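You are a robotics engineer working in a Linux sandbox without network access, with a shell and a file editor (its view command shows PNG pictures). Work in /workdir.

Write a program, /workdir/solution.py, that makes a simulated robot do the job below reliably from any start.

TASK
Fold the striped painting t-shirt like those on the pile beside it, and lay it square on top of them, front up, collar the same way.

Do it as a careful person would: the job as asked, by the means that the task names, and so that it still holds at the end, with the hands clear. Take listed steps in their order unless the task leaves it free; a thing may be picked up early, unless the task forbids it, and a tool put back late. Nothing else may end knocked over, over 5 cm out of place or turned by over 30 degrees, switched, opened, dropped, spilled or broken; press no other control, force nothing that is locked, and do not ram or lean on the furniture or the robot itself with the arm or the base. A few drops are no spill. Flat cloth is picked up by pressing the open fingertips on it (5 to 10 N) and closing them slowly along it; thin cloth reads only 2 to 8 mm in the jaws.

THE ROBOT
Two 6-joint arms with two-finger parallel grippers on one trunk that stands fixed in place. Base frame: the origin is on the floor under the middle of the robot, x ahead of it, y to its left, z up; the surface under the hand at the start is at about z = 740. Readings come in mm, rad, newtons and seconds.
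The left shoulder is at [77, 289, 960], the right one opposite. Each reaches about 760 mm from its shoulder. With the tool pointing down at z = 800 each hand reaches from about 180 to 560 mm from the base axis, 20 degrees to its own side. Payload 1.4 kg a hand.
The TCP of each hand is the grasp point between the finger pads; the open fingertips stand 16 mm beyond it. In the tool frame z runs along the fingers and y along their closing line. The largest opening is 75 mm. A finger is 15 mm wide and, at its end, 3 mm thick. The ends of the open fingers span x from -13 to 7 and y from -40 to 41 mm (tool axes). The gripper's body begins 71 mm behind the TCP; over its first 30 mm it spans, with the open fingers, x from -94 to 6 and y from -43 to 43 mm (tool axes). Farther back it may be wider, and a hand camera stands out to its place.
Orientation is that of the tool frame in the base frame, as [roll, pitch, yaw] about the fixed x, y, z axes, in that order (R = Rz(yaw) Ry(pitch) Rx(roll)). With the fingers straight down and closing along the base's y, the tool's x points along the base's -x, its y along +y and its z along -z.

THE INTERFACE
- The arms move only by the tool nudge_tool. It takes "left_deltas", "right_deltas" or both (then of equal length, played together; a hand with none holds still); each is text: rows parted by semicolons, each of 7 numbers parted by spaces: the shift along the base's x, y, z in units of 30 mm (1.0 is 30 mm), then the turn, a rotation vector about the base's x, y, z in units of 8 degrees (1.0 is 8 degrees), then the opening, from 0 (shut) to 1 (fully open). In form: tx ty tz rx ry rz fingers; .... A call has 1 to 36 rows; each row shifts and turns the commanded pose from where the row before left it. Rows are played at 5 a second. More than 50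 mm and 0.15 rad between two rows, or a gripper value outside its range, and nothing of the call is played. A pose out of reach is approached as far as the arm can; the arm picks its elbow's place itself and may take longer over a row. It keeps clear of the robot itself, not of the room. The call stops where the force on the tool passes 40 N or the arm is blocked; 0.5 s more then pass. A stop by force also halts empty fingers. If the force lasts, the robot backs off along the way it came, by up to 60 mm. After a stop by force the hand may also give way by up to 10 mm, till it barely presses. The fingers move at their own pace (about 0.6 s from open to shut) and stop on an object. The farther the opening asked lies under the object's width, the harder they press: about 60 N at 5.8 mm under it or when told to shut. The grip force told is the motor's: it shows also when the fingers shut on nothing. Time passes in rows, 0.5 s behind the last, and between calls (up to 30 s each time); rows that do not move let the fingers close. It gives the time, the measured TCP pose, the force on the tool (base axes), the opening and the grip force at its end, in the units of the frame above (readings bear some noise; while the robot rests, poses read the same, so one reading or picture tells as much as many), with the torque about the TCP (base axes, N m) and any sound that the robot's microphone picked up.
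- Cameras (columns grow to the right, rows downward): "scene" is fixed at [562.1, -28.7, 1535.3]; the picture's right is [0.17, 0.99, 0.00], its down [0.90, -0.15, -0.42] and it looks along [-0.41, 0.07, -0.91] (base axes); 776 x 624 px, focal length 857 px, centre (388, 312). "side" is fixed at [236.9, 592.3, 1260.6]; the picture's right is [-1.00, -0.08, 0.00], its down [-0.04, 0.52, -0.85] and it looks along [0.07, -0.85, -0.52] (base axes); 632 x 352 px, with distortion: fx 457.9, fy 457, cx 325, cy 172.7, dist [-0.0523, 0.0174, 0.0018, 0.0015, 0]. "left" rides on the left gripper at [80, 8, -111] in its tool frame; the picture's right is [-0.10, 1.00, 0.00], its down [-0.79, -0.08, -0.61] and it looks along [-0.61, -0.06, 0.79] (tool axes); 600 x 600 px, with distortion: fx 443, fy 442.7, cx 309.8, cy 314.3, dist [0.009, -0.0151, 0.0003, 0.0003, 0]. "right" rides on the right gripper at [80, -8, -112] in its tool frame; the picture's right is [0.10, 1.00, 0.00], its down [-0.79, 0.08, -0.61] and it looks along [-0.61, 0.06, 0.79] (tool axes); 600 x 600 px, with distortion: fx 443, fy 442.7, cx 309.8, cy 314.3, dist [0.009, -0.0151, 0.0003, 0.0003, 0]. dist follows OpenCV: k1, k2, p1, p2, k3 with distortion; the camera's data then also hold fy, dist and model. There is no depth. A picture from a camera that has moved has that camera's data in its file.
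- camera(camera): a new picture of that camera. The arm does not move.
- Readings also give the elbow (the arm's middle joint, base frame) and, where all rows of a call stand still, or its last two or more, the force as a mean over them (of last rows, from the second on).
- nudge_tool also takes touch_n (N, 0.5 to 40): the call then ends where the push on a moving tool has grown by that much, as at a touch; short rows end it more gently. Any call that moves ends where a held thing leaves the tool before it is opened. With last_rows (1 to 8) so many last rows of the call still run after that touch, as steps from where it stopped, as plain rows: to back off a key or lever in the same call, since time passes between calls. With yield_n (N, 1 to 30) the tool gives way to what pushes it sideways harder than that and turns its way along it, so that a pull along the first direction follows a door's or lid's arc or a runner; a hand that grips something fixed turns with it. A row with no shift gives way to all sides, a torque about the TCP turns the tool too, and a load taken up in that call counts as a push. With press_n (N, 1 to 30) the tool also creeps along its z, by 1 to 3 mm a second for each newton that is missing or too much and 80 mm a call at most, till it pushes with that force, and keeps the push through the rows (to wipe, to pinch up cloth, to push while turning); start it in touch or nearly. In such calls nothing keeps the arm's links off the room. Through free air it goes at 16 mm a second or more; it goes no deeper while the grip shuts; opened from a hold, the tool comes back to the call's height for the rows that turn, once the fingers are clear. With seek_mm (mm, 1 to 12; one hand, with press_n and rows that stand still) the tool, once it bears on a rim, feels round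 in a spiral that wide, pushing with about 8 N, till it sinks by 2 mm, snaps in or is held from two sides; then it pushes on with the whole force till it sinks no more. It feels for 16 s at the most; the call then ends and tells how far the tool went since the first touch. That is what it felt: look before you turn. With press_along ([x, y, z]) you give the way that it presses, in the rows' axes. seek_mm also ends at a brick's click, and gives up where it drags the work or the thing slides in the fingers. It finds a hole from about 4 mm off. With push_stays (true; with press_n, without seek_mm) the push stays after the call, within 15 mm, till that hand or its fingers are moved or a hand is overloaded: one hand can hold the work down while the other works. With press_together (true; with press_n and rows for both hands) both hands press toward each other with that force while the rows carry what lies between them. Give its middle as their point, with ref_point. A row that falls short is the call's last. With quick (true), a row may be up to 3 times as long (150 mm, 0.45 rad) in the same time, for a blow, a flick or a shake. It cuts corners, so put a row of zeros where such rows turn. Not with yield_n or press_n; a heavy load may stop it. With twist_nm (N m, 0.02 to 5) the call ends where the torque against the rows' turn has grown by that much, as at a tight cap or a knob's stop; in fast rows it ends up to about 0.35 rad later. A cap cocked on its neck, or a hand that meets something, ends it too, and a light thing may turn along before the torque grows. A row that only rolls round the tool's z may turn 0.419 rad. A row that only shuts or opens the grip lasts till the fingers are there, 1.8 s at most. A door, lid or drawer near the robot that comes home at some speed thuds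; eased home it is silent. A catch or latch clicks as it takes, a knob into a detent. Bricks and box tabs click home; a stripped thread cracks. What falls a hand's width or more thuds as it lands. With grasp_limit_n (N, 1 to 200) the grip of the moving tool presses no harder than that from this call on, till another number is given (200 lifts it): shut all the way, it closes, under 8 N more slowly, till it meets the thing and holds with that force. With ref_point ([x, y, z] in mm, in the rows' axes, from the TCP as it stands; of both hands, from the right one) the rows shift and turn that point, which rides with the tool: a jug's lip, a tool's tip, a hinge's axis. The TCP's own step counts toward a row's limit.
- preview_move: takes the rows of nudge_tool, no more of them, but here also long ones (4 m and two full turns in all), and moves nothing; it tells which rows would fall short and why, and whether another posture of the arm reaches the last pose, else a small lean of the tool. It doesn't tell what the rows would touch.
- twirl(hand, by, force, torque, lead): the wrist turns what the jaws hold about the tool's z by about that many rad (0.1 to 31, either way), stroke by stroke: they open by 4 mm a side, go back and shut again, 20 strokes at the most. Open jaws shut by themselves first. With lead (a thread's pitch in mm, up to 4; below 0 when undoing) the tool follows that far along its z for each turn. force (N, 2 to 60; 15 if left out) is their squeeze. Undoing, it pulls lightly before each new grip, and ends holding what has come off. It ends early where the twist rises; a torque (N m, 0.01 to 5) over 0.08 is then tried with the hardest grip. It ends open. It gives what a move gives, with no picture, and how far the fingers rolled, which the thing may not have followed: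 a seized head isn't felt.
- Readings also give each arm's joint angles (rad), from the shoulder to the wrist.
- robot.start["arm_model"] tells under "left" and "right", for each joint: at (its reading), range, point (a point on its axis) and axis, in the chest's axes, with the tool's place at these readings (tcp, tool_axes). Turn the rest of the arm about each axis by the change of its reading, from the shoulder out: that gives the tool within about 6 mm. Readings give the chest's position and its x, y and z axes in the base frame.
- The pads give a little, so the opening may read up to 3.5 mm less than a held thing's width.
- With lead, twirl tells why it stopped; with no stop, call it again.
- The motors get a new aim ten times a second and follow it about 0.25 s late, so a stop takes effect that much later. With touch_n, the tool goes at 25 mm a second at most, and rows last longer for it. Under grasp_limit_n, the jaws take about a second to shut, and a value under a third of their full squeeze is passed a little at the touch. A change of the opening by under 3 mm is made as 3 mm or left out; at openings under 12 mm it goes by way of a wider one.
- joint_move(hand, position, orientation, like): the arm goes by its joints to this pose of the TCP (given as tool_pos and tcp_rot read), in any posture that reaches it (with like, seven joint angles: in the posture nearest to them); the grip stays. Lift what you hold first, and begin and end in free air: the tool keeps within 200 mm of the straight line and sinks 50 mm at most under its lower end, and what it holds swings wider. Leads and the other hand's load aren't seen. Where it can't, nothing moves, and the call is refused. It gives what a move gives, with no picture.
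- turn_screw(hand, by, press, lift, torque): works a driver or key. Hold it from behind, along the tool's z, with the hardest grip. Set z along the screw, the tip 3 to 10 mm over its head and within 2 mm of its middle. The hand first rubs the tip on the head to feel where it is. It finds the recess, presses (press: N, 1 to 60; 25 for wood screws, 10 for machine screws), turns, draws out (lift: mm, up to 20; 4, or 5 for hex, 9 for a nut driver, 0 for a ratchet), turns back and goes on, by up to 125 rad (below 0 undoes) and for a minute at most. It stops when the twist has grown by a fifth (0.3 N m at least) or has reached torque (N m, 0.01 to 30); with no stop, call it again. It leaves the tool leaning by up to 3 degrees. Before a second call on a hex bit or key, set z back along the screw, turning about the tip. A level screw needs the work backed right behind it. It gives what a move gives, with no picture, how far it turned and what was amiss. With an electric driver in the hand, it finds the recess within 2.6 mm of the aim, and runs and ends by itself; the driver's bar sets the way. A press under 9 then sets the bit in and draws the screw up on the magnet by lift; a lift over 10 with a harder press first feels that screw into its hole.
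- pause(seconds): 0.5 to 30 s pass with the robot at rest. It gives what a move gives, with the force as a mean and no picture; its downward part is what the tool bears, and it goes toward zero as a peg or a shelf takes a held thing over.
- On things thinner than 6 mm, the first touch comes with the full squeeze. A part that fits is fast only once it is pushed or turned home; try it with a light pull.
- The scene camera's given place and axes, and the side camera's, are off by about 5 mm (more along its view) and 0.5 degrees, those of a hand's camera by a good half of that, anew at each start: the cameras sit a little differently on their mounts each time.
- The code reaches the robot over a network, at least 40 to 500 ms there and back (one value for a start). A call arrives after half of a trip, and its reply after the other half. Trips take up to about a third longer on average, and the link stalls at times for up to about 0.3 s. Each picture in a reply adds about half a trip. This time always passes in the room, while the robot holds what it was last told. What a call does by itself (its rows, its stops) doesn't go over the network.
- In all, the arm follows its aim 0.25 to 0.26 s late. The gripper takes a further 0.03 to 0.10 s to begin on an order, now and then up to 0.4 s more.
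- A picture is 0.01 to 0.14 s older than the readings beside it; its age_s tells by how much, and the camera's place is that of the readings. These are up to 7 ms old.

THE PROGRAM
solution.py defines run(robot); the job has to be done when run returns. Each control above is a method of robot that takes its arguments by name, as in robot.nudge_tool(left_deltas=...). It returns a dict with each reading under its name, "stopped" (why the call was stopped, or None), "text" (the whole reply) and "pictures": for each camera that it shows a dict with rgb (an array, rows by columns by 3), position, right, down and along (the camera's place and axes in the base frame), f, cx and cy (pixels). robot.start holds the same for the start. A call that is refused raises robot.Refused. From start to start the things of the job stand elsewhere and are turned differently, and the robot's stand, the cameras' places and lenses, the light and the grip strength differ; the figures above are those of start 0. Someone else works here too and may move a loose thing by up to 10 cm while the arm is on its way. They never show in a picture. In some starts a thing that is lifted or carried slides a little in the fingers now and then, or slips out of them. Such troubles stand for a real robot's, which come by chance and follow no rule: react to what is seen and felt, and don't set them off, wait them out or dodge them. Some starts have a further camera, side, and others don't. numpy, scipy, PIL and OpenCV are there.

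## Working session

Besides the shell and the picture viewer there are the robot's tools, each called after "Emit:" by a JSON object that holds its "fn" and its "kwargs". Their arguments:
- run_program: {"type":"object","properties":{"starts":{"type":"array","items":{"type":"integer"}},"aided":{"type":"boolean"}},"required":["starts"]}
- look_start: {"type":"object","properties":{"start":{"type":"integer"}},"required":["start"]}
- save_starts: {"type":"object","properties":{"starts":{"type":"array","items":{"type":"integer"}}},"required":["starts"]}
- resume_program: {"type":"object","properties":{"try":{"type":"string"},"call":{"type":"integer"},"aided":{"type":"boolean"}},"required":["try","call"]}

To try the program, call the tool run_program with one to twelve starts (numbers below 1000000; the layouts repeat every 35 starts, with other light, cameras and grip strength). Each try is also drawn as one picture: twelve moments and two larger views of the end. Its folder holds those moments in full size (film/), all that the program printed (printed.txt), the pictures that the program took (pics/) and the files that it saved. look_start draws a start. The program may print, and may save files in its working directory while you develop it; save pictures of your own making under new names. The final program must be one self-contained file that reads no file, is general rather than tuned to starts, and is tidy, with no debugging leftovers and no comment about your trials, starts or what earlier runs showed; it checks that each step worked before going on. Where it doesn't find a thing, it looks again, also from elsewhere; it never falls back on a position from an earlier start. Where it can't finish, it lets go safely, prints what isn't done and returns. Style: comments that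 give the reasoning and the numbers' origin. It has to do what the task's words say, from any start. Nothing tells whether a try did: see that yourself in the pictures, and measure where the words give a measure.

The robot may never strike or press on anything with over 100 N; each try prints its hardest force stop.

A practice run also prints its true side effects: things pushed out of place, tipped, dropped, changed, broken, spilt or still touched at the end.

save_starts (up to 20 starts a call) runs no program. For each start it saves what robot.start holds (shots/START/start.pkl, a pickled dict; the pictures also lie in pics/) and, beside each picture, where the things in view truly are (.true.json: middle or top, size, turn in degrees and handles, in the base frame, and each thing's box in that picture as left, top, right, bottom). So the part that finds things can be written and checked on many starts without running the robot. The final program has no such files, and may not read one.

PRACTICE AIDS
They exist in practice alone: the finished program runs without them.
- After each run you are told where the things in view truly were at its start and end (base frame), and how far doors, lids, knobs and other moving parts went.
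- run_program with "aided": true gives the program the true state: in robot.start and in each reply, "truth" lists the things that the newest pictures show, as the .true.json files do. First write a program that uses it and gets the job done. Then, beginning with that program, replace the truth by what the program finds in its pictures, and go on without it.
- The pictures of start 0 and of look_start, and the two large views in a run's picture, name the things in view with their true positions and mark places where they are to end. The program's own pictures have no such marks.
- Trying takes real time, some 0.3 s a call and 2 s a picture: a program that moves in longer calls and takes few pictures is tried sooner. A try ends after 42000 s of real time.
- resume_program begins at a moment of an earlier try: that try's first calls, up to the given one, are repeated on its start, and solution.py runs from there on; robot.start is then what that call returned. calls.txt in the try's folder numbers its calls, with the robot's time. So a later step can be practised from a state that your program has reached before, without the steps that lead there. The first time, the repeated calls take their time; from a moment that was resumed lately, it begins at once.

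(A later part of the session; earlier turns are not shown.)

```bash
cd /workdir; ls; ls dev runs
```

```text
dev
pics
runs
shots
solution.py
start0
dev:
base.py
build.sh
dry.py
e1.py
e2.py
e3.py
e4.py
e5.py
e6.py
fitk.py
kin.py
m1.png
m2.png
mont.py
reach.py
survey.py

runs:
003_start0
004_start0
005_start8
006_start1
006_start2
006_start30
007_start11
007_start15
007_start24
007_start27
007_start5
007_start8
008_start1
008_start2
008_start3
```

```bash
cd /workdir; cat dev/kin.py dev/base.py dev/e6.py
```

```text
import numpy as np
from scipy.spatial.transform import Rotation as Rot
DOWN=np.diag([-1.,1,-1])
def rot(axis,deg):
    a=np.asarray(axis,float); return Rot.from_rotvec(a/np.linalg.norm(a)*np.radians(deg)).as_matrix()
def ori(yaw=0,pitch=0,roll=0):
    """pitch>0: fingers point ahead (+x before the yaw). roll>0: fingers point to +y."""
    return rot([0,0,1],yaw)@rot([1,0,0],roll)@rot([0,1,0],-pitch)@DOWN
class Arm:
    def __init__(s,m,chest):
        k=[i for i,r in enumerate(m['range']) if r[1]>r[0]]
        s.k=k; s.q0=np.array(m['at'])[k]; s.lim=np.array(m['range'])[k]
        s.pt=np.array(m['point'])[k]+chest; s.ax=np.array(m['axis'])[k]; s.ax/=np.linalg.norm(s.ax,axis=1)[:,None]
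        s.p0=np.array(m['tcp'])+chest; s.R0=Rot.from_matrix(np.array(m['tool_axes']).T).as_matrix()
        s.K=[np.cross(np.eye(3),a) for a in s.ax]
    def fk(s,q):
        R=np.eye(3); t=np.zeros(3); P=[];A=[]
        for d,p,a,K in zip(q-s.q0,s.pt,s.ax,s.K):
            P.append(R@p+t);A.append(R@a)
            Q=np.eye(3)+np.sin(d)*K+(1-np.cos(d))*K@K
            t=t+R@(p-Q@p); R=R@Q
        return R@s.p0+t,R@s.R0,np.array(P),np.array(A)
    def ik(s,p,R,q=None,it=30):
        q=(s.q0 if q is None else q).copy()
        for _ in range(it):
            p1,R1,P,A=s.fk(q)
            e=np.r_[p-p1,200*Rot.from_matrix(R@R1.T).as_rotvec()]
            if np.linalg.norm(e)<0.3: break
            J=np.vstack([np.cross(A,p1-P).T,200*A.T])
            dq=J.T@np.linalg.solve(J@J.T+25*np.eye(6),e)
            q=np.clip(q+dq/max(1,np.abs(dq).max()/0.5),s.lim[:,0],s.lim[:,1])
        return q,np.linalg.norm(e)
import time, os, pickle, json
np.set_printoptions(suppress=True, precision=1, linewidth=200)
H=('left','right'); TZ=740.
KJ=np.array([75,70,70,20,20,10.])
SID=int(os.getcwd().split('start')[-1].split('_')[0]) if 'start' in os.getcwd() else -1
def log(*a):
    with open('log.txt','a') as f: print(*a,file=f)
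def pose(r,h): return np.array(r[h+'_tool_pos'],float), Rot.from_euler('xyz',r[h+'_tcp_rot']).as_matrix()
def uv(deg): a=np.radians(deg); return np.array([np.cos(a),np.sin(a),0]),np.array([-np.sin(a),np.cos(a),0])
def lean(R,d,deg):
    """tilt so that the fingers point toward horizontal direction d"""
    return rot(np.cross(d,[0,0,1]),deg)@R if deg else R
def Z(p,z): return np.array([p[0],p[1],z],float)
class Bot:
    def __init__(s,robot):
        s.robot=robot; s.r=robot.start
        d=robot.start if 'arm_model' in robot.start else pickle.load(open('/workdir/shots/0/start.pkl','rb'))
        s.arm={h:Arm(d['arm_model'][h],np.array([0,0,960.])) for h in H}
        if 'left_tool_pos' not in s.r: s.r=robot.pause(seconds=0.5)
        s.cmd={h:pose(s.r,h) for h in H}; s.g={h:min(1,s.r[h+'_width']/75) if s.r[h+'_width']>9 else 0 for h in H}
    def seed(s,h,p,R):
        a=s.arm[h]; w=p-166*R[:,2]-44*R[:,0]; az=np.arctan2(w[1]-a.pt[0][1],w[0]-a.pt[0][0]); q=np.array([az*a.ax[0][2],0.8,1.3,0.9,1.57,0])
        R1=a.fk(q)[1]; q[5]=np.clip(Rot.from_matrix(R@R1.T).as_rotvec()@a.fk(q)[3][5],-2,2); return q
    def ok(s,h,p,R,m=0.06):
        a=s.arm[h]; q,e=a.ik(p,R,s.seed(h,p,R))
        return e<1 and (q>a.lim[:,0]+m).all() and (q<a.lim[:,1]-m).all() and q[2]<2.75
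    def tip(s,h,tip,R,g=None,free=True):
        """pose with the fingertip at tip, leaning outward as far as reach needs"""
        tip=np.array(tip,float); d=Z(tip-s.arm[h].pt[0],0); d/=np.linalg.norm(d)
        for deg in range(0,90 if free else 1,3):
            R1=lean(R,d,deg); p=tip-16*R1[:,2]
            if s.ok(h,p,R1): return (p,R1,g)
        log('   !! no pose',h,tip); return (tip-16*R[:,2],R,g)
    def pitched(s,h,tip,yaw):
        for deg in sorted(range(-30,42,3),key=abs):
            R=ori(yaw,deg)
            if all(s.ok(h,Z(tip,z)-16*R[:,2],R) for z in (TZ-15,TZ+90)): return R
        log('   !! no pitch',h,tip); return ori(yaw,35)
    def pressed(s,h,tip,R,F,g=None):
        a=s.arm[h]; p=tip-16*R[:,2]; q,_=a.ik(p,R,s.seed(h,p,R)); _,_,P,A=a.fk(q)
        p,R=a.fk(q-np.cross(A,tip-P)[:,2]/1000*F/KJ)[:2]; return (p,R,g)
    def play(s,paths,tag='',**kw):
        n=len(next(iter(paths.values())))
        for i in range(0,n,36):
            a={}
            for h,P in paths.items():
                rows=[];p0,R0=s.cmd[h]
                q=np.array(s.r[h+'_joint angles'])[s.arm[h].k]
                for p,R,g in P[i:i+36]:
                    q,e=s.arm[h].ik(p,R,q)
                    if e>2: log('   !! IK',h,p,round(e),q)
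                    rows.append(' '.join('%.4f'%x for x in [*((p-p0)/30),*(np.degrees(Rot.from_matrix(R@R0.T).as_rotvec())/8),g])); p0,R0=p,R
                a[h+'_deltas']=';'.join(rows); s.cmd[h]=(p0,R0); s.g[h]=g
            t0=time.time(); s.r=r=s.robot.nudge_tool(**a,**kw)
            ex=[l for l in r['text'].split('\n') if not l.startswith(('time_s','left_','right_','chest','left joints','right joints'))]
            log('[%s] rows %d t=%.1f real %.0f'%(tag,len(rows),r['time_s'],time.time()-t0),r['stopped'] or '', ex or '')
            for h in paths:
                p,R=pose(r,h); log('    ',h[0],'tip',p+16*R[:,2],'err',p-s.cmd[h][0],np.degrees(Rot.from_matrix(R@s.cmd[h][1].T).as_rotvec()),'F',r[h+'_contact_force'],'w',r[h+'_width'])
            if r['stopped'] or any('out of reach' in l for l in ex): s.sync(paths)
        return r
    def seg(s,a,b,n):
        w=Rot.from_matrix(b[1]@a[1].T).as_rotvec()
        return [(a[0]+(b[0]-a[0])*k/n,Rot.from_rotvec(w*k/n).as_matrix()@a[1],a[2]+(b[2]-a[2])*k/n) for k in range(1,n+1)]
    def go(s,*T,v=45,tag='',**kw):
        """T: dicts hand->(p,R,g), optional 'n' = least rows"""
        cur={h:(*s.cmd[h],s.g[h]) for h in H if any(h in t for t in T)}; P={h:[] for h in cur}
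        for t in T:
            m=t.get('n',1); vv=t.get('v',v); t={h:t.get(h,(None,None,None)) for h in cur}
            t={h:(np.array(cur[h][0] if p is None else p,float),cur[h][1] if R is None else R,cur[h][2] if g is None else g) for h,(p,R,g) in t.items()}
            for h,(p,R,g) in t.items():
                m=max(m,np.linalg.norm(p-cur[h][0])/vv,Rot.from_matrix(R@cur[h][1].T).magnitude()/0.14)
            for h in t: P[h]+=s.seg(cur[h],t[h],int(np.ceil(m))); cur[h]=t[h]
        return s.play(P,tag=tag,**kw)
    def sync(s,hs=H):
        for h in hs: s.cmd[h]=pose(s.r,h)
    def pics(s,*cs):
        out=None
        for c in cs:
            q=s.robot.camera(camera=c)
            for t in q.get('truth',[]):
                if 'corners' in t: out=t
        if out: log('   truth',{k:v for k,v in out.items() if k not in('box','name','corners')})
        return out
    def pinch(s,G,w=40,F=7,z=TZ,n=5,shut=0,hover=70):
        """G: hand->(xy,R)"""
        def at(z,g): return {h:(Z(p,z)-16*R[:,2],R,g) for h,(p,R) in G.items()}
        g=w/75
        s.go(at(z+hover,g),at(z+15,g),{**{h:s.pressed(h,Z(p,z),R,F,g) for h,(p,R) in G.items()},'n':3},tag='press')
        if shut is not None:
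            s.go({**{h:(None,None,shut) for h in G},'n':n},tag='shut')
    def look(s,yl=330,yr=-330):
        s.go({'left':s.tip('left',[370,yl,1000],ori(-80),0),'right':s.tip('right',[370,yr,1000],ori(80),0)},tag='look')
        return s.pics('left','right','scene','side')
def frame(t):
    c=np.array(t['own_corners']);hem=(c[0]+c[1])/2;u=np.array(t['neck'])-hem
    yaw=np.degrees(np.arctan2(u[1],u[0])); u,v=uv(yaw)
    return (lambda a,l,z=TZ:Z(hem+a*u+l*v,z)),yaw
def shirt(r): return [t for t in r['truth'] if 'corners' in t][0]
def PZ(p,z,R,g=None): return (Z(p,z)-16*R[:,2],R,g)
def prev(b,*T):
    a={}
    for h in T[0]:
        p0,R0=b.cmd[h]; rows=[]
        for t in T:
            p,R,g=t[h]; rows.append(' '.join('%.4f'%x for x in [*((p-p0)/30),*(np.degrees(Rot.from_matrix(R@R0.T).as_rotvec())/8),.5 if g is None else g])); p0,R0=p,R
        a[h+'_deltas']=';'.join(rows)
    t=b.robot.preview_move(**a)['text']; return 'short by' not in t,t
def cands(b,h,p,yaw,offs=(0,15,-15,30,-30,45,-45),F=7,z=TZ):
    out=[]
    for o in offs:
        for pit in sorted(range(-20,36,5),key=abs):
            R=ori(yaw+o,pit); pp,Rp,_=b.pressed(h,Z(p,z),R,F); cam=pp+Rp@[80,0,-111]
            if (cam[0]>185 or cam[2]>868) and b.ok(h,pp,Rp) and b.ok(h,*PZ(p,z+55,R)[:2]):
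                out.append((abs(o-offs[0])/20+abs(pit)/25,yaw+o,pit)); break
    return sorted(out)
OUT={'left':np.array([0,70.,0]),'right':np.array([0,-70.,0])}
def grip(b,pts,yaws,w=36,F=7,z=TZ,offs=None):
    import itertools
    hs=list(pts); C=[cands(b,h,pts[h],yaws[h],z=z,**({'offs':offs[h]} if offs and h in offs else {})) for h in hs]; g=w/75
    for c in sorted(itertools.product(*C),key=lambda c:sum(x[0] for x in c))[:10]:
        R={h:ori(x[1],x[2]) for h,x in zip(hs,c)}
        T=[{h:b.tip(h,Z(pts[h]+OUT[h]*(len(hs)-1),z+80),R[h],g) for h in hs},{h:PZ(pts[h],z+45,R[h],g) for h in hs},{h:PZ(pts[h],z+15,R[h],g) for h in hs},{h:b.pressed(h,Z(pts[h],z),R[h],F,g) for h in hs}]
        ok,t=prev(b,*T)
        if ok: break
        log('   preview',c,t[:150])
    log('   grip',{h:(pts[h][:2],x[1:]) for h,x in zip(hs,c)})
    T[-1]['n']=3
    b.go(*T,{**{h:(None,None,0) for h in hs},'n':4},tag='pinch')
    return {h:x[1:] for h,x in zip(hs,c)}
TH=72
def pair(b,m,z,a,D,yo,g=None,pit=None):
    """hands D apart along direction a (right->left), tool yaws a+yo"""
    u,_=uv(a); m=Z(m,z); pit=pit or {'left':0,'right':0}
    return {h:b.tip(h,m+s*u*D/2,ori(a+yo[h],pit[h]),g) for h,s in (('left',1),('right',-1))}
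def release(b,T):
    up={h:b.tip(h,p+16*R[:,2]+[0,0,70],R,.4) for h,(p,R,g) in T.items()}
    b.go({**{h:(p,R,.4) for h,(p,R,g) in T.items()},'n':2},up,tag='rel')
def ridge1(b,S,yaw,off):
    aL,aR=375,40; D=aL-aR; pL,pR=S(aL,94),S(aR,94)
    c=grip(b,{'left':pL,'right':pR},{'left':yaw,'right':yaw},offs={'right':(off,off+15,off-15,off+30)})
    yo={h:c[h][0]-yaw for h in H}; pit={h:c[h][1] for h in H}; m0=(pL+pR)/2
    u,v=uv(TH); e=np.array([305,70,0]); D1=D+8
    P=lambda m,z,a=TH:pair(b,m,z,a,D1,yo)
    end=P(e,762)
    b.go({**pair(b,m0,785,yaw,D,yo,0,pit),'n':2},P(m0,850,yaw+20),P([420,60],970,60),P(e-250*v,1110),{'n':2},P(e-240*v,1050),P(e-170*v,930),P(e-70*v,820),end,v=38,tag='ridge1')
    release(b,end)
def ridge2(b,t):
    u,v=uv(TH); c=np.array(t['own_corners'][1]); S=lambda a,l,z=TZ:Z(c+a*u+(l+166.5)*v,z)
    aL,aR=375,40; D=aL-aR+8
    b.go({'left':b.tip('left',[400,300,900],ori(0),.5)})
    g=grip(b,{'left':S(aL,-92),'right':S(aR,-92)},{'left':TH-180,'right':TH})
    yo={h:g[h][0]-TH for h in H}
    P=lambda l,z:pair(b,S((aL+aR)/2,l),z,TH,D,yo)
    end=P(-92,762)
    b.go({**P(-85,790),'n':2},P(-35,860),P(40,912),{'n':2},P(-15,835),end,v=30,tag='ridge2')
    release(b,end)
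def half(b,t,direct=False):
    u,v=uv(TH); c=np.array(t['own_corners']); ce=np.array(t['centre']); C=Z(ce+u*(212-(ce-(c[0]+c[1])/2)@u),TZ)
    b.go({'left':b.tip('left',[350,250,900],ori(0),.5),'right':b.tip('right',[400,-150,900],ori(0),.5)})
    g=grip(b,{'left':C+70*v,'right':C-70*v},{'left':TH-90,'right':TH-90},w=40,z=TZ+2,offs={'left':(10,25,40),'right':(10,25,40)})
    yo={h:g[h][0]-TH-90 for h in H}; pit={h:g[h][1] for h in H}
    P=lambda m,z,th,p=pit:pair(b,m,z,th+90,146,yo,None,p)
    th=20; u1,_=uv(th); e=np.array([330,-20,0])
    b.go({**P(C,790,TH),'n':2},P(C,900,TH-10),P(e+170*u1,1000,th+15),P(e+210*u1,1000,th),{'n':2},v=30,tag='hang3')
    b.pics('scene','side')
    if direct:
        e=np.array([228,-425,0]); end=P(e,806,15)
        b.go(P([430,-200],1030,th),P([440,-370],1030,th),P([340,-400],900,th),end,v=30,tag='lay3'); release(b,end); return
    end=P(e,766,th)
    b.go(P(e+190*u1,950,th),P(e+80*u1,835,th),end,v=30,tag='lay3')
    release(b,end); return e,th
def carry(b,e,th,k):
    u,v=uv(th); E=e-12*u      # crease
    b.go({'left':b.tip('left',[330,380,930],ori(-30),0),'right':b.tip('right',[330,-150,920],ori(-30),.5)})
    w,d,yo,mode=[(40,12,-90,'hang'),(75,30,-90,'hang'),(40,12,-90,'low'),(75,30,-90,'low'),(75,30,-90,'back'),(55,45,-90,'hang'),(75,0,-90,'tongs'),(40,20,0,'low'),(40,20,0,'hang'),(50,15,0,'side'),None,(60,25,-90,'collar')][k]
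    X=216+max(d,12); py=-424; top=782
    p=E+d*u
    if mode=='side': p=E+115*u-(95-d)*v
    if mode=='collar': p=E+(215-d)*u
    def at(p,z,a,ln=0,g=None): return {'right':b.tip('right',Z(p,z),lean(ori(a+yo),uv(a)[0],ln),g)}
    if mode=='tongs':
        R=lean(ori(th-90),u,45); lo=R[:,1]*np.sign(-R[2,1])
        T=lambda s,z,g=1:{'right':(Z(E+s*u,z)-38*lo-16*R[:,2],R,g)}
        b.go(T(-20,830),T(-20,745),{**T(-15,735),'n':2},{**T(60,735),'v':15},tag='scoop'); b.pics('scene','side','right')
        pp,R,_=T(60,735)['right']; b.go({'right':(pp+36*lo,R,0),'n':4},tag='shut'); p=E+60*u; X=216+45
    else: grip(b,{'right':p},{'right':th+yo},w=w,z=TZ+4)
    if mode in('hang','back','tongs'):
        ln=20 if mode!='hang' else 0
        b.go({**at(p,800,th),'n':2},at(p+60*u,900,th),at(p+120*u,1040,th),v=30,tag='up'); b.pics('scene','side','left')
        end=at([X,py],top+22,0,ln*.5)
        T=[at([450,-250],1040,10),at([460,py],1040,0),{'n':2},at([440,py],990,0),at([330,py],880,0,ln),end]
        if mode=='back': T[-1:]=[at([X,py],top+60,0,ln),at([X+35,py],top+22,0,ln*.5),end]
    elif mode=='low':
        end=at([X,py],top+22,0)
        T=[{**at(p,790,th),'n':2},at([400,-120],850,60),at([470,-250],870,60),at([470,-390],870,45),at([400,py],870,10),at([X+30,py],850,0),end]
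        T=[{**at(p,800,th),'n':2},at(p+60*u,900,th),at([500,-250],1000,10),at([590,py],990,0),at([560,py],930,0),at([470,py],870,0),at([X+40,py],850,0),end]
    elif mode=='side':
        end=at([330,py-95+d],top+22,0)
        T=[{**at(p,790,th),'n':2},at([340,-230],860,0),at([330,py-60],850,0),end]
    else:
        end=at([445-d-12,py],top+22,0)
        T=[{**at(p,800,th),'n':2},at(p-60*u,900,th),at(p-140*u,1040,th),at([300,-250],1040,10),at([230,py],1030,0),{'n':2},at([245,py],980,0),at([340,py],880,0),end]
    b.go(*T,v=32,tag='carry'); b.pics('right')
    release(b,end)
def run(robot):
    b=Bot(robot); S,yaw=frame(shirt(robot.start))
    k=[5,40,75,110,20,55,90,24,59,94,29,64].index(SID)
    ridge1(b,S,yaw,35*(k%2))
    def look():
        b.go({'left':b.tip('left',[400,400,960],ori(0),0),'right':b.tip('right',[370,-330,960],ori(0),0)},tag='away'); return b.pics('left','side','scene')
    t=look(); ridge2(b,t); t=look()
    r=half(b,t,k==10)
    if r: look(); carry(b,*r,k)
    b.go({'right':b.tip('right',[380,-425,980],ori(0,0),0),'left':b.tip('left',[400,300,960],ori(0),0)}); b.pics('right')
    b.go({'right':b.tip('right',[340,-370,980],ori(-90,0),1)}); b.pics('right','side')
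```

Emit:
{"fn": "run_program", "kwargs": {"starts": [5,40,75,110,20,55,90,24,59,94,29,64], "aided": true}}

```text
start 5: the program ran to its end; ended at 75 s after 52 calls; force stops 0; side effects: none; picture: runs/009_start5/film.png
truly, at the start (base frame, mm): striped t-shirt middle [455.0, 38.0, 742.0], its own corners (two of the hem, then the upper outer ends) [[176.0, 98.0, 742.0], [308.0, -207.0, 742.0], [660.0, -149.0, 743.0], [460.0, 315.0, 743.0]], the middle of its top edge [641.0, 118.0, 742.0], 100% lying open; folded striped t-shirt middle [330.0, -425.0, 771.0], turned -89.0 degrees; folded striped t-shirt middle [340.0, -421.0, 750.0], turned -91.0 degrees
truly, at the end (base frame, mm): striped t-shirt middle [416.0, -410.0, 785.0], its own corners (two of the hem, then the upper outer ends) [[353.0, -506.0, 783.0], [395.0, -529.0, 750.0], [549.0, -380.0, 741.0], [439.0, -345.0, 748.0]], the middle of its top edge [540.0, -331.0, 742.0], 35% lying open; folded striped t-shirt middle [330.0, -425.0, 771.0], turned -89.0 degrees; folded striped t-shirt middle [340.0, -421.0, 750.0], turned -91.0 degrees

start 40: the program ran to its end; ended at 75 s after 52 calls; force stops 0; side effects: none; picture: runs/009_start40/film.png
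truly, at the start (base frame, mm): striped t-shirt middle [455.0, 38.0, 742.0], its own corners (two of the hem, then the upper outer ends) [[176.0, 98.0, 742.0], [308.0, -207.0, 742.0], [660.0, -149.0, 743.0], [460.0, 315.0, 743.0]], the middle of its top edge [641.0, 118.0, 742.0], 100% lying open; folded striped t-shirt middle [330.0, -425.0, 771.0], turned -89.0 degrees; folded striped t-shirt middle [340.0, -421.0, 750.0], turned -91.0 degrees
truly, at the end (base frame, mm): striped t-shirt middle [387.0, -409.0, 792.0], its own corners (two of the hem, then the upper outer ends) [[362.0, -463.0, 783.0], [395.0, -526.0, 780.0], [464.0, -398.0, 741.0], [417.0, -319.0, 765.0]], the middle of its top edge [501.0, -415.0, 749.0], 28% lying open; folded striped t-shirt middle [330.0, -425.0, 771.0], turned -89.0 degrees; folded striped t-shirt middle [340.0, -421.0, 750.0], turned -91.0 degrees

start 75: the program ran to its end; ended at 115 s after 42 calls; force stops 0; side effects: none; picture: runs/009_start75/film.png
truly, at the start (base frame, mm): striped t-shirt middle [455.0, 38.0, 742.0], its own corners (two of the hem, then the upper outer ends) [[176.0, 98.0, 742.0], [308.0, -207.0, 742.0], [660.0, -149.0, 743.0], [460.0, 315.0, 743.0]], the middle of its top edge [641.0, 118.0, 742.0], 100% lying open; folded striped t-shirt middle [330.0, -425.0, 771.0], turned -89.0 degrees; folded striped t-shirt middle [340.0, -421.0, 750.0], turned -91.0 degrees
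truly, at the end (base frame, mm): striped t-shirt middle [342.0, -432.0, 799.0], its own corners (two of the hem, then the upper outer ends) [[439.0, -395.0, 765.0], [429.0, -430.0, 791.0], [431.0, -449.0, 788.0], [404.0, -314.0, 756.0]], the middle of its top edge [436.0, -469.0, 806.0], 29% lying open; folded striped t-shirt middle [318.0, -425.0, 771.0], turned -91.0 degrees; folded striped t-shirt middle [338.0, -421.0, 750.0], turned -92.0 degrees

start 110: the program ran to its end; ended at 77 s after 49 calls; force stops 0; side effects: none; picture: runs/009_start110/film.png
truly, at the start (base frame, mm): striped t-shirt middle [455.0, 38.0, 742.0], its own corners (two of the hem, then the upper outer ends) [[176.0, 98.0, 742.0], [308.0, -207.0, 742.0], [660.0, -149.0, 743.0], [460.0, 315.0, 743.0]], the middle of its top edge [641.0, 118.0, 742.0], 100% lying open; folded striped t-shirt middle [330.0, -425.0, 771.0], turned -89.0 degrees; folded striped t-shirt middle [340.0, -421.0, 750.0], turned -91.0 degrees
truly, at the end (base frame, mm): striped t-shirt middle [369.0, -398.0, 790.0], its own corners (two of the hem, then the upper outer ends) [[401.0, -466.0, 783.0], [319.0, -460.0, 790.0], [446.0, -395.0, 790.0], [456.0, -355.0, 741.0]], the middle of its top edge [502.0, -366.0, 743.0], 29% lying open; folded striped t-shirt middle [330.0, -425.0, 771.0], turned -89.0 degrees; folded striped t-shirt middle [340.0, -421.0, 750.0], turned -91.0 degrees

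start 20: the program ran to its end; ended at 94 s after 52 calls; force stops 1, the hardest at 47 N; side effects: none; picture: runs/009_start20/film.png
truly, at the start (base frame, mm): striped t-shirt middle [459.0, 41.0, 742.0], its own corners (two of the hem, then the upper outer ends) [[191.0, 137.0, 742.0], [282.0, -183.0, 742.0], [638.0, -171.0, 743.0], [500.0, 315.0, 743.0]], the middle of its top edge [654.0, 96.0, 742.0], 100% lying open; folded striped t-shirt middle [330.0, -425.0, 771.0], turned -89.0 degrees; folded striped t-shirt middle [340.0, -421.0, 750.0], turned -91.0 degrees
truly, at the end (base frame, mm): striped t-shirt middle [299.0, -487.0, 794.0], its own corners (two of the hem, then the upper outer ends) [[297.0, -433.0, 783.0], [403.0, -556.0, 742.0], [451.0, -449.0, 788.0], [339.0, -438.0, 782.0]], the middle of its top edge [279.0, -403.0, 796.0], 27% lying open; folded striped t-shirt middle [330.0, -425.0, 771.0], turned -89.0 degrees; folded striped t-shirt middle [340.0, -421.0, 750.0], turned -91.0 degrees

start 55: the program ran to its end; ended at 68 s after 46 calls; force stops 0; side effects: none; picture: runs/009_start55/film.png
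truly, at the start (base frame, mm): striped t-shirt middle [459.0, 41.0, 742.0], its own corners (two of the hem, then the upper outer ends) [[191.0, 137.0, 742.0], [282.0, -183.0, 742.0], [638.0, -171.0, 743.0], [500.0, 315.0, 743.0]], the middle of its top edge [654.0, 96.0, 742.0], 100% lying open; folded striped t-shirt middle [330.0, -425.0, 771.0], turned -89.0 degrees; folded striped t-shirt middle [340.0, -421.0, 750.0], turned -91.0 degrees
truly, at the end (base frame, mm): striped t-shirt middle [399.0, -419.0, 788.0], its own corners (two of the hem, then the upper outer ends) [[430.0, -388.0, 789.0], [325.0, -435.0, 783.0], [455.0, -466.0, 741.0], [455.0, -299.0, 741.0]], the middle of its top edge [490.0, -498.0, 742.0], 35% lying open; folded striped t-shirt middle [330.0, -425.0, 771.0], turned -89.0 degrees; folded striped t-shirt middle [340.0, -421.0, 750.0], turned -91.0 degrees

start 90: the program ran to its end; ended at 73 s after 55 calls; force stops 0; side effects: none; picture: runs/009_start90/film.png
truly, at the start (base frame, mm): striped t-shirt middle [459.0, 41.0, 742.0], its own corners (two of the hem, then the upper outer ends) [[191.0, 137.0, 742.0], [282.0, -183.0, 742.0], [638.0, -170.0, 743.0], [500.0, 315.0, 743.0]], the middle of its top edge [654.0, 97.0, 742.0], 100% lying open; folded striped t-shirt middle [330.0, -425.0, 771.0], turned -89.0 degrees; folded striped t-shirt middle [340.0, -421.0, 750.0], turned -91.0 degrees
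truly, at the end (base frame, mm): striped t-shirt middle [365.0, -404.0, 797.0], its own corners (two of the hem, then the upper outer ends) [[332.0, -460.0, 785.0], [346.0, -466.0, 784.0], [457.0, -392.0, 779.0], [440.0, -412.0, 782.0]], the middle of its top edge [458.0, -371.0, 741.0], 26% lying open; folded striped t-shirt middle [330.0, -425.0, 771.0], turned -89.0 degrees; folded striped t-shirt middle [340.0, -421.0, 750.0], turned -91.0 degrees

start 24: the program ran to its end; ended at 86 s after 49 calls; force stops 0; side effects: none; picture: runs/009_start24/film.png
truly, at the start (base frame, mm): striped t-shirt middle [462.0, 21.0, 742.0], its own corners (two of the hem, then the upper outer ends) [[194.0, 118.0, 742.0], [284.0, -203.0, 742.0], [641.0, -191.0, 743.0], [504.0, 295.0, 743.0]], the middle of its top edge [657.0, 76.0, 742.0], 100% lying open; folded striped t-shirt middle [330.0, -425.0, 771.0], turned -89.0 degrees; folded striped t-shirt middle [340.0, -421.0, 750.0], turned -91.0 degrees
truly, at the end (base frame, mm): striped t-shirt middle [391.0, -417.0, 789.0], its own corners (two of the hem, then the upper outer ends) [[297.0, -431.0, 786.0], [423.0, -467.0, 783.0], [543.0, -468.0, 742.0], [457.0, -461.0, 744.0]], the middle of its top edge [529.0, -317.0, 749.0], 29% lying open; folded striped t-shirt middle [322.0, -425.0, 771.0], turned -90.0 degrees; folded striped t-shirt middle [339.0, -421.0, 750.0], turned -91.0 degrees

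start 59: the program ran to its end; ended at 85 s after 52 calls; force stops 0; side effects: none; picture: runs/009_start59/film.png
truly, at the start (base frame, mm): striped t-shirt middle [462.0, 21.0, 742.0], its own corners (two of the hem, then the upper outer ends) [[194.0, 118.0, 742.0], [285.0, -202.0, 742.0], [641.0, -191.0, 743.0], [504.0, 295.0, 743.0]], the middle of its top edge [657.0, 76.0, 742.0], 100% lying open
truly, at the end (base frame, mm): striped t-shirt middle [381.0, -419.0, 794.0], its own corners (two of the hem, then the upper outer ends) [[257.0, -454.0, 783.0], [396.0, -493.0, 783.0], [488.0, -479.0, 741.0], [458.0, -408.0, 741.0]], the middle of its top edge [491.0, -371.0, 762.0], 27% lying open; folded striped t-shirt middle [330.0, -425.0, 771.0], turned -89.0 degrees; folded striped t-shirt middle [340.0, -421.0, 750.0], turned -91.0 degrees

start 94: the program ran to its end; ended at 85 s after 48 calls; force stops 0; side effects: none; picture: runs/009_start94/film.png
truly, at the start (base frame, mm): striped t-shirt middle [462.0, 21.0, 742.0], its own corners (two of the hem, then the upper outer ends) [[194.0, 118.0, 742.0], [285.0, -202.0, 742.0], [641.0, -191.0, 743.0], [504.0, 295.0, 743.0]], the middle of its top edge [657.0, 76.0, 742.0], 100% lying open; folded striped t-shirt middle [330.0, -425.0, 771.0], turned -89.0 degrees; folded striped t-shirt middle [340.0, -421.0, 750.0], turned -91.0 degrees
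truly, at the end (base frame, mm): striped t-shirt middle [346.0, 90.0, 755.0], its own corners (two of the hem, then the upper outer ends) [[311.0, -112.0, 745.0], [271.0, -78.0, 744.0], [448.0, 158.0, 742.0], [359.0, 167.0, 752.0]], the middle of its top edge [461.0, 253.0, 751.0], 37% lying open; folded striped t-shirt middle [330.0, -425.0, 771.0], turned -89.0 degrees; folded striped t-shirt middle [340.0, -421.0, 750.0], turned -91.0 degrees

start 29: the program ran to its end; ended at 58 s after 38 calls; force stops 0; side effects: none; picture: runs/009_start29/film.png
truly, at the start (base frame, mm): striped t-shirt middle [460.0, 49.0, 742.0], its own corners (two of the hem, then the upper outer ends) [[194.0, 152.0, 742.0], [277.0, -170.0, 742.0], [634.0, -167.0, 743.0], [508.0, 321.0, 743.0]], the middle of its top edge [656.0, 99.0, 742.0], 100% lying open; folded striped t-shirt middle [330.0, -425.0, 771.0], turned -89.0 degrees; folded striped t-shirt middle [340.0, -421.0, 750.0], turned -91.0 degrees
truly, at the end (base frame, mm): striped t-shirt middle [391.0, 79.0, 748.0], its own corners (two of the hem, then the upper outer ends) [[262.0, -118.0, 742.0], [342.0, -143.0, 742.0], [387.0, 208.0, 745.0], [424.0, 159.0, 741.0]], the middle of its top edge [471.0, 256.0, 742.0], 51% lying open; folded striped t-shirt middle [330.0, -425.0, 771.0], turned -89.0 degrees; folded striped t-shirt middle [340.0, -421.0, 750.0], turned -91.0 degrees

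start 64: the program ran to its end; ended at 92 s after 49 calls; force stops 0; side effects: none; picture: runs/009_start64/film.png
truly, at the start (base frame, mm): striped t-shirt middle [460.0, 49.0, 742.0], its own corners (two of the hem, then the upper outer ends) [[194.0, 152.0, 742.0], [277.0, -170.0, 742.0], [634.0, -167.0, 743.0], [508.0, 322.0, 743.0]], the middle of its top edge [656.0, 99.0, 742.0], 100% lying open; folded striped t-shirt middle [330.0, -425.0, 771.0], turned -89.0 degrees; folded striped t-shirt middle [340.0, -421.0, 750.0], turned -91.0 degrees
truly, at the end (base frame, mm): striped t-shirt middle [351.0, 96.0, 755.0], its own corners (two of the hem, then the upper outer ends) [[293.0, -114.0, 748.0], [271.0, -73.0, 743.0], [444.0, 176.0, 741.0], [393.0, 158.0, 741.0]], the middle of its top edge [465.0, 261.0, 755.0], 39% lying open; folded striped t-shirt middle [330.0, -425.0, 771.0], turned -89.0 degrees; folded striped t-shirt middle [340.0, -421.0, 750.0], turned -91.0 degrees
```

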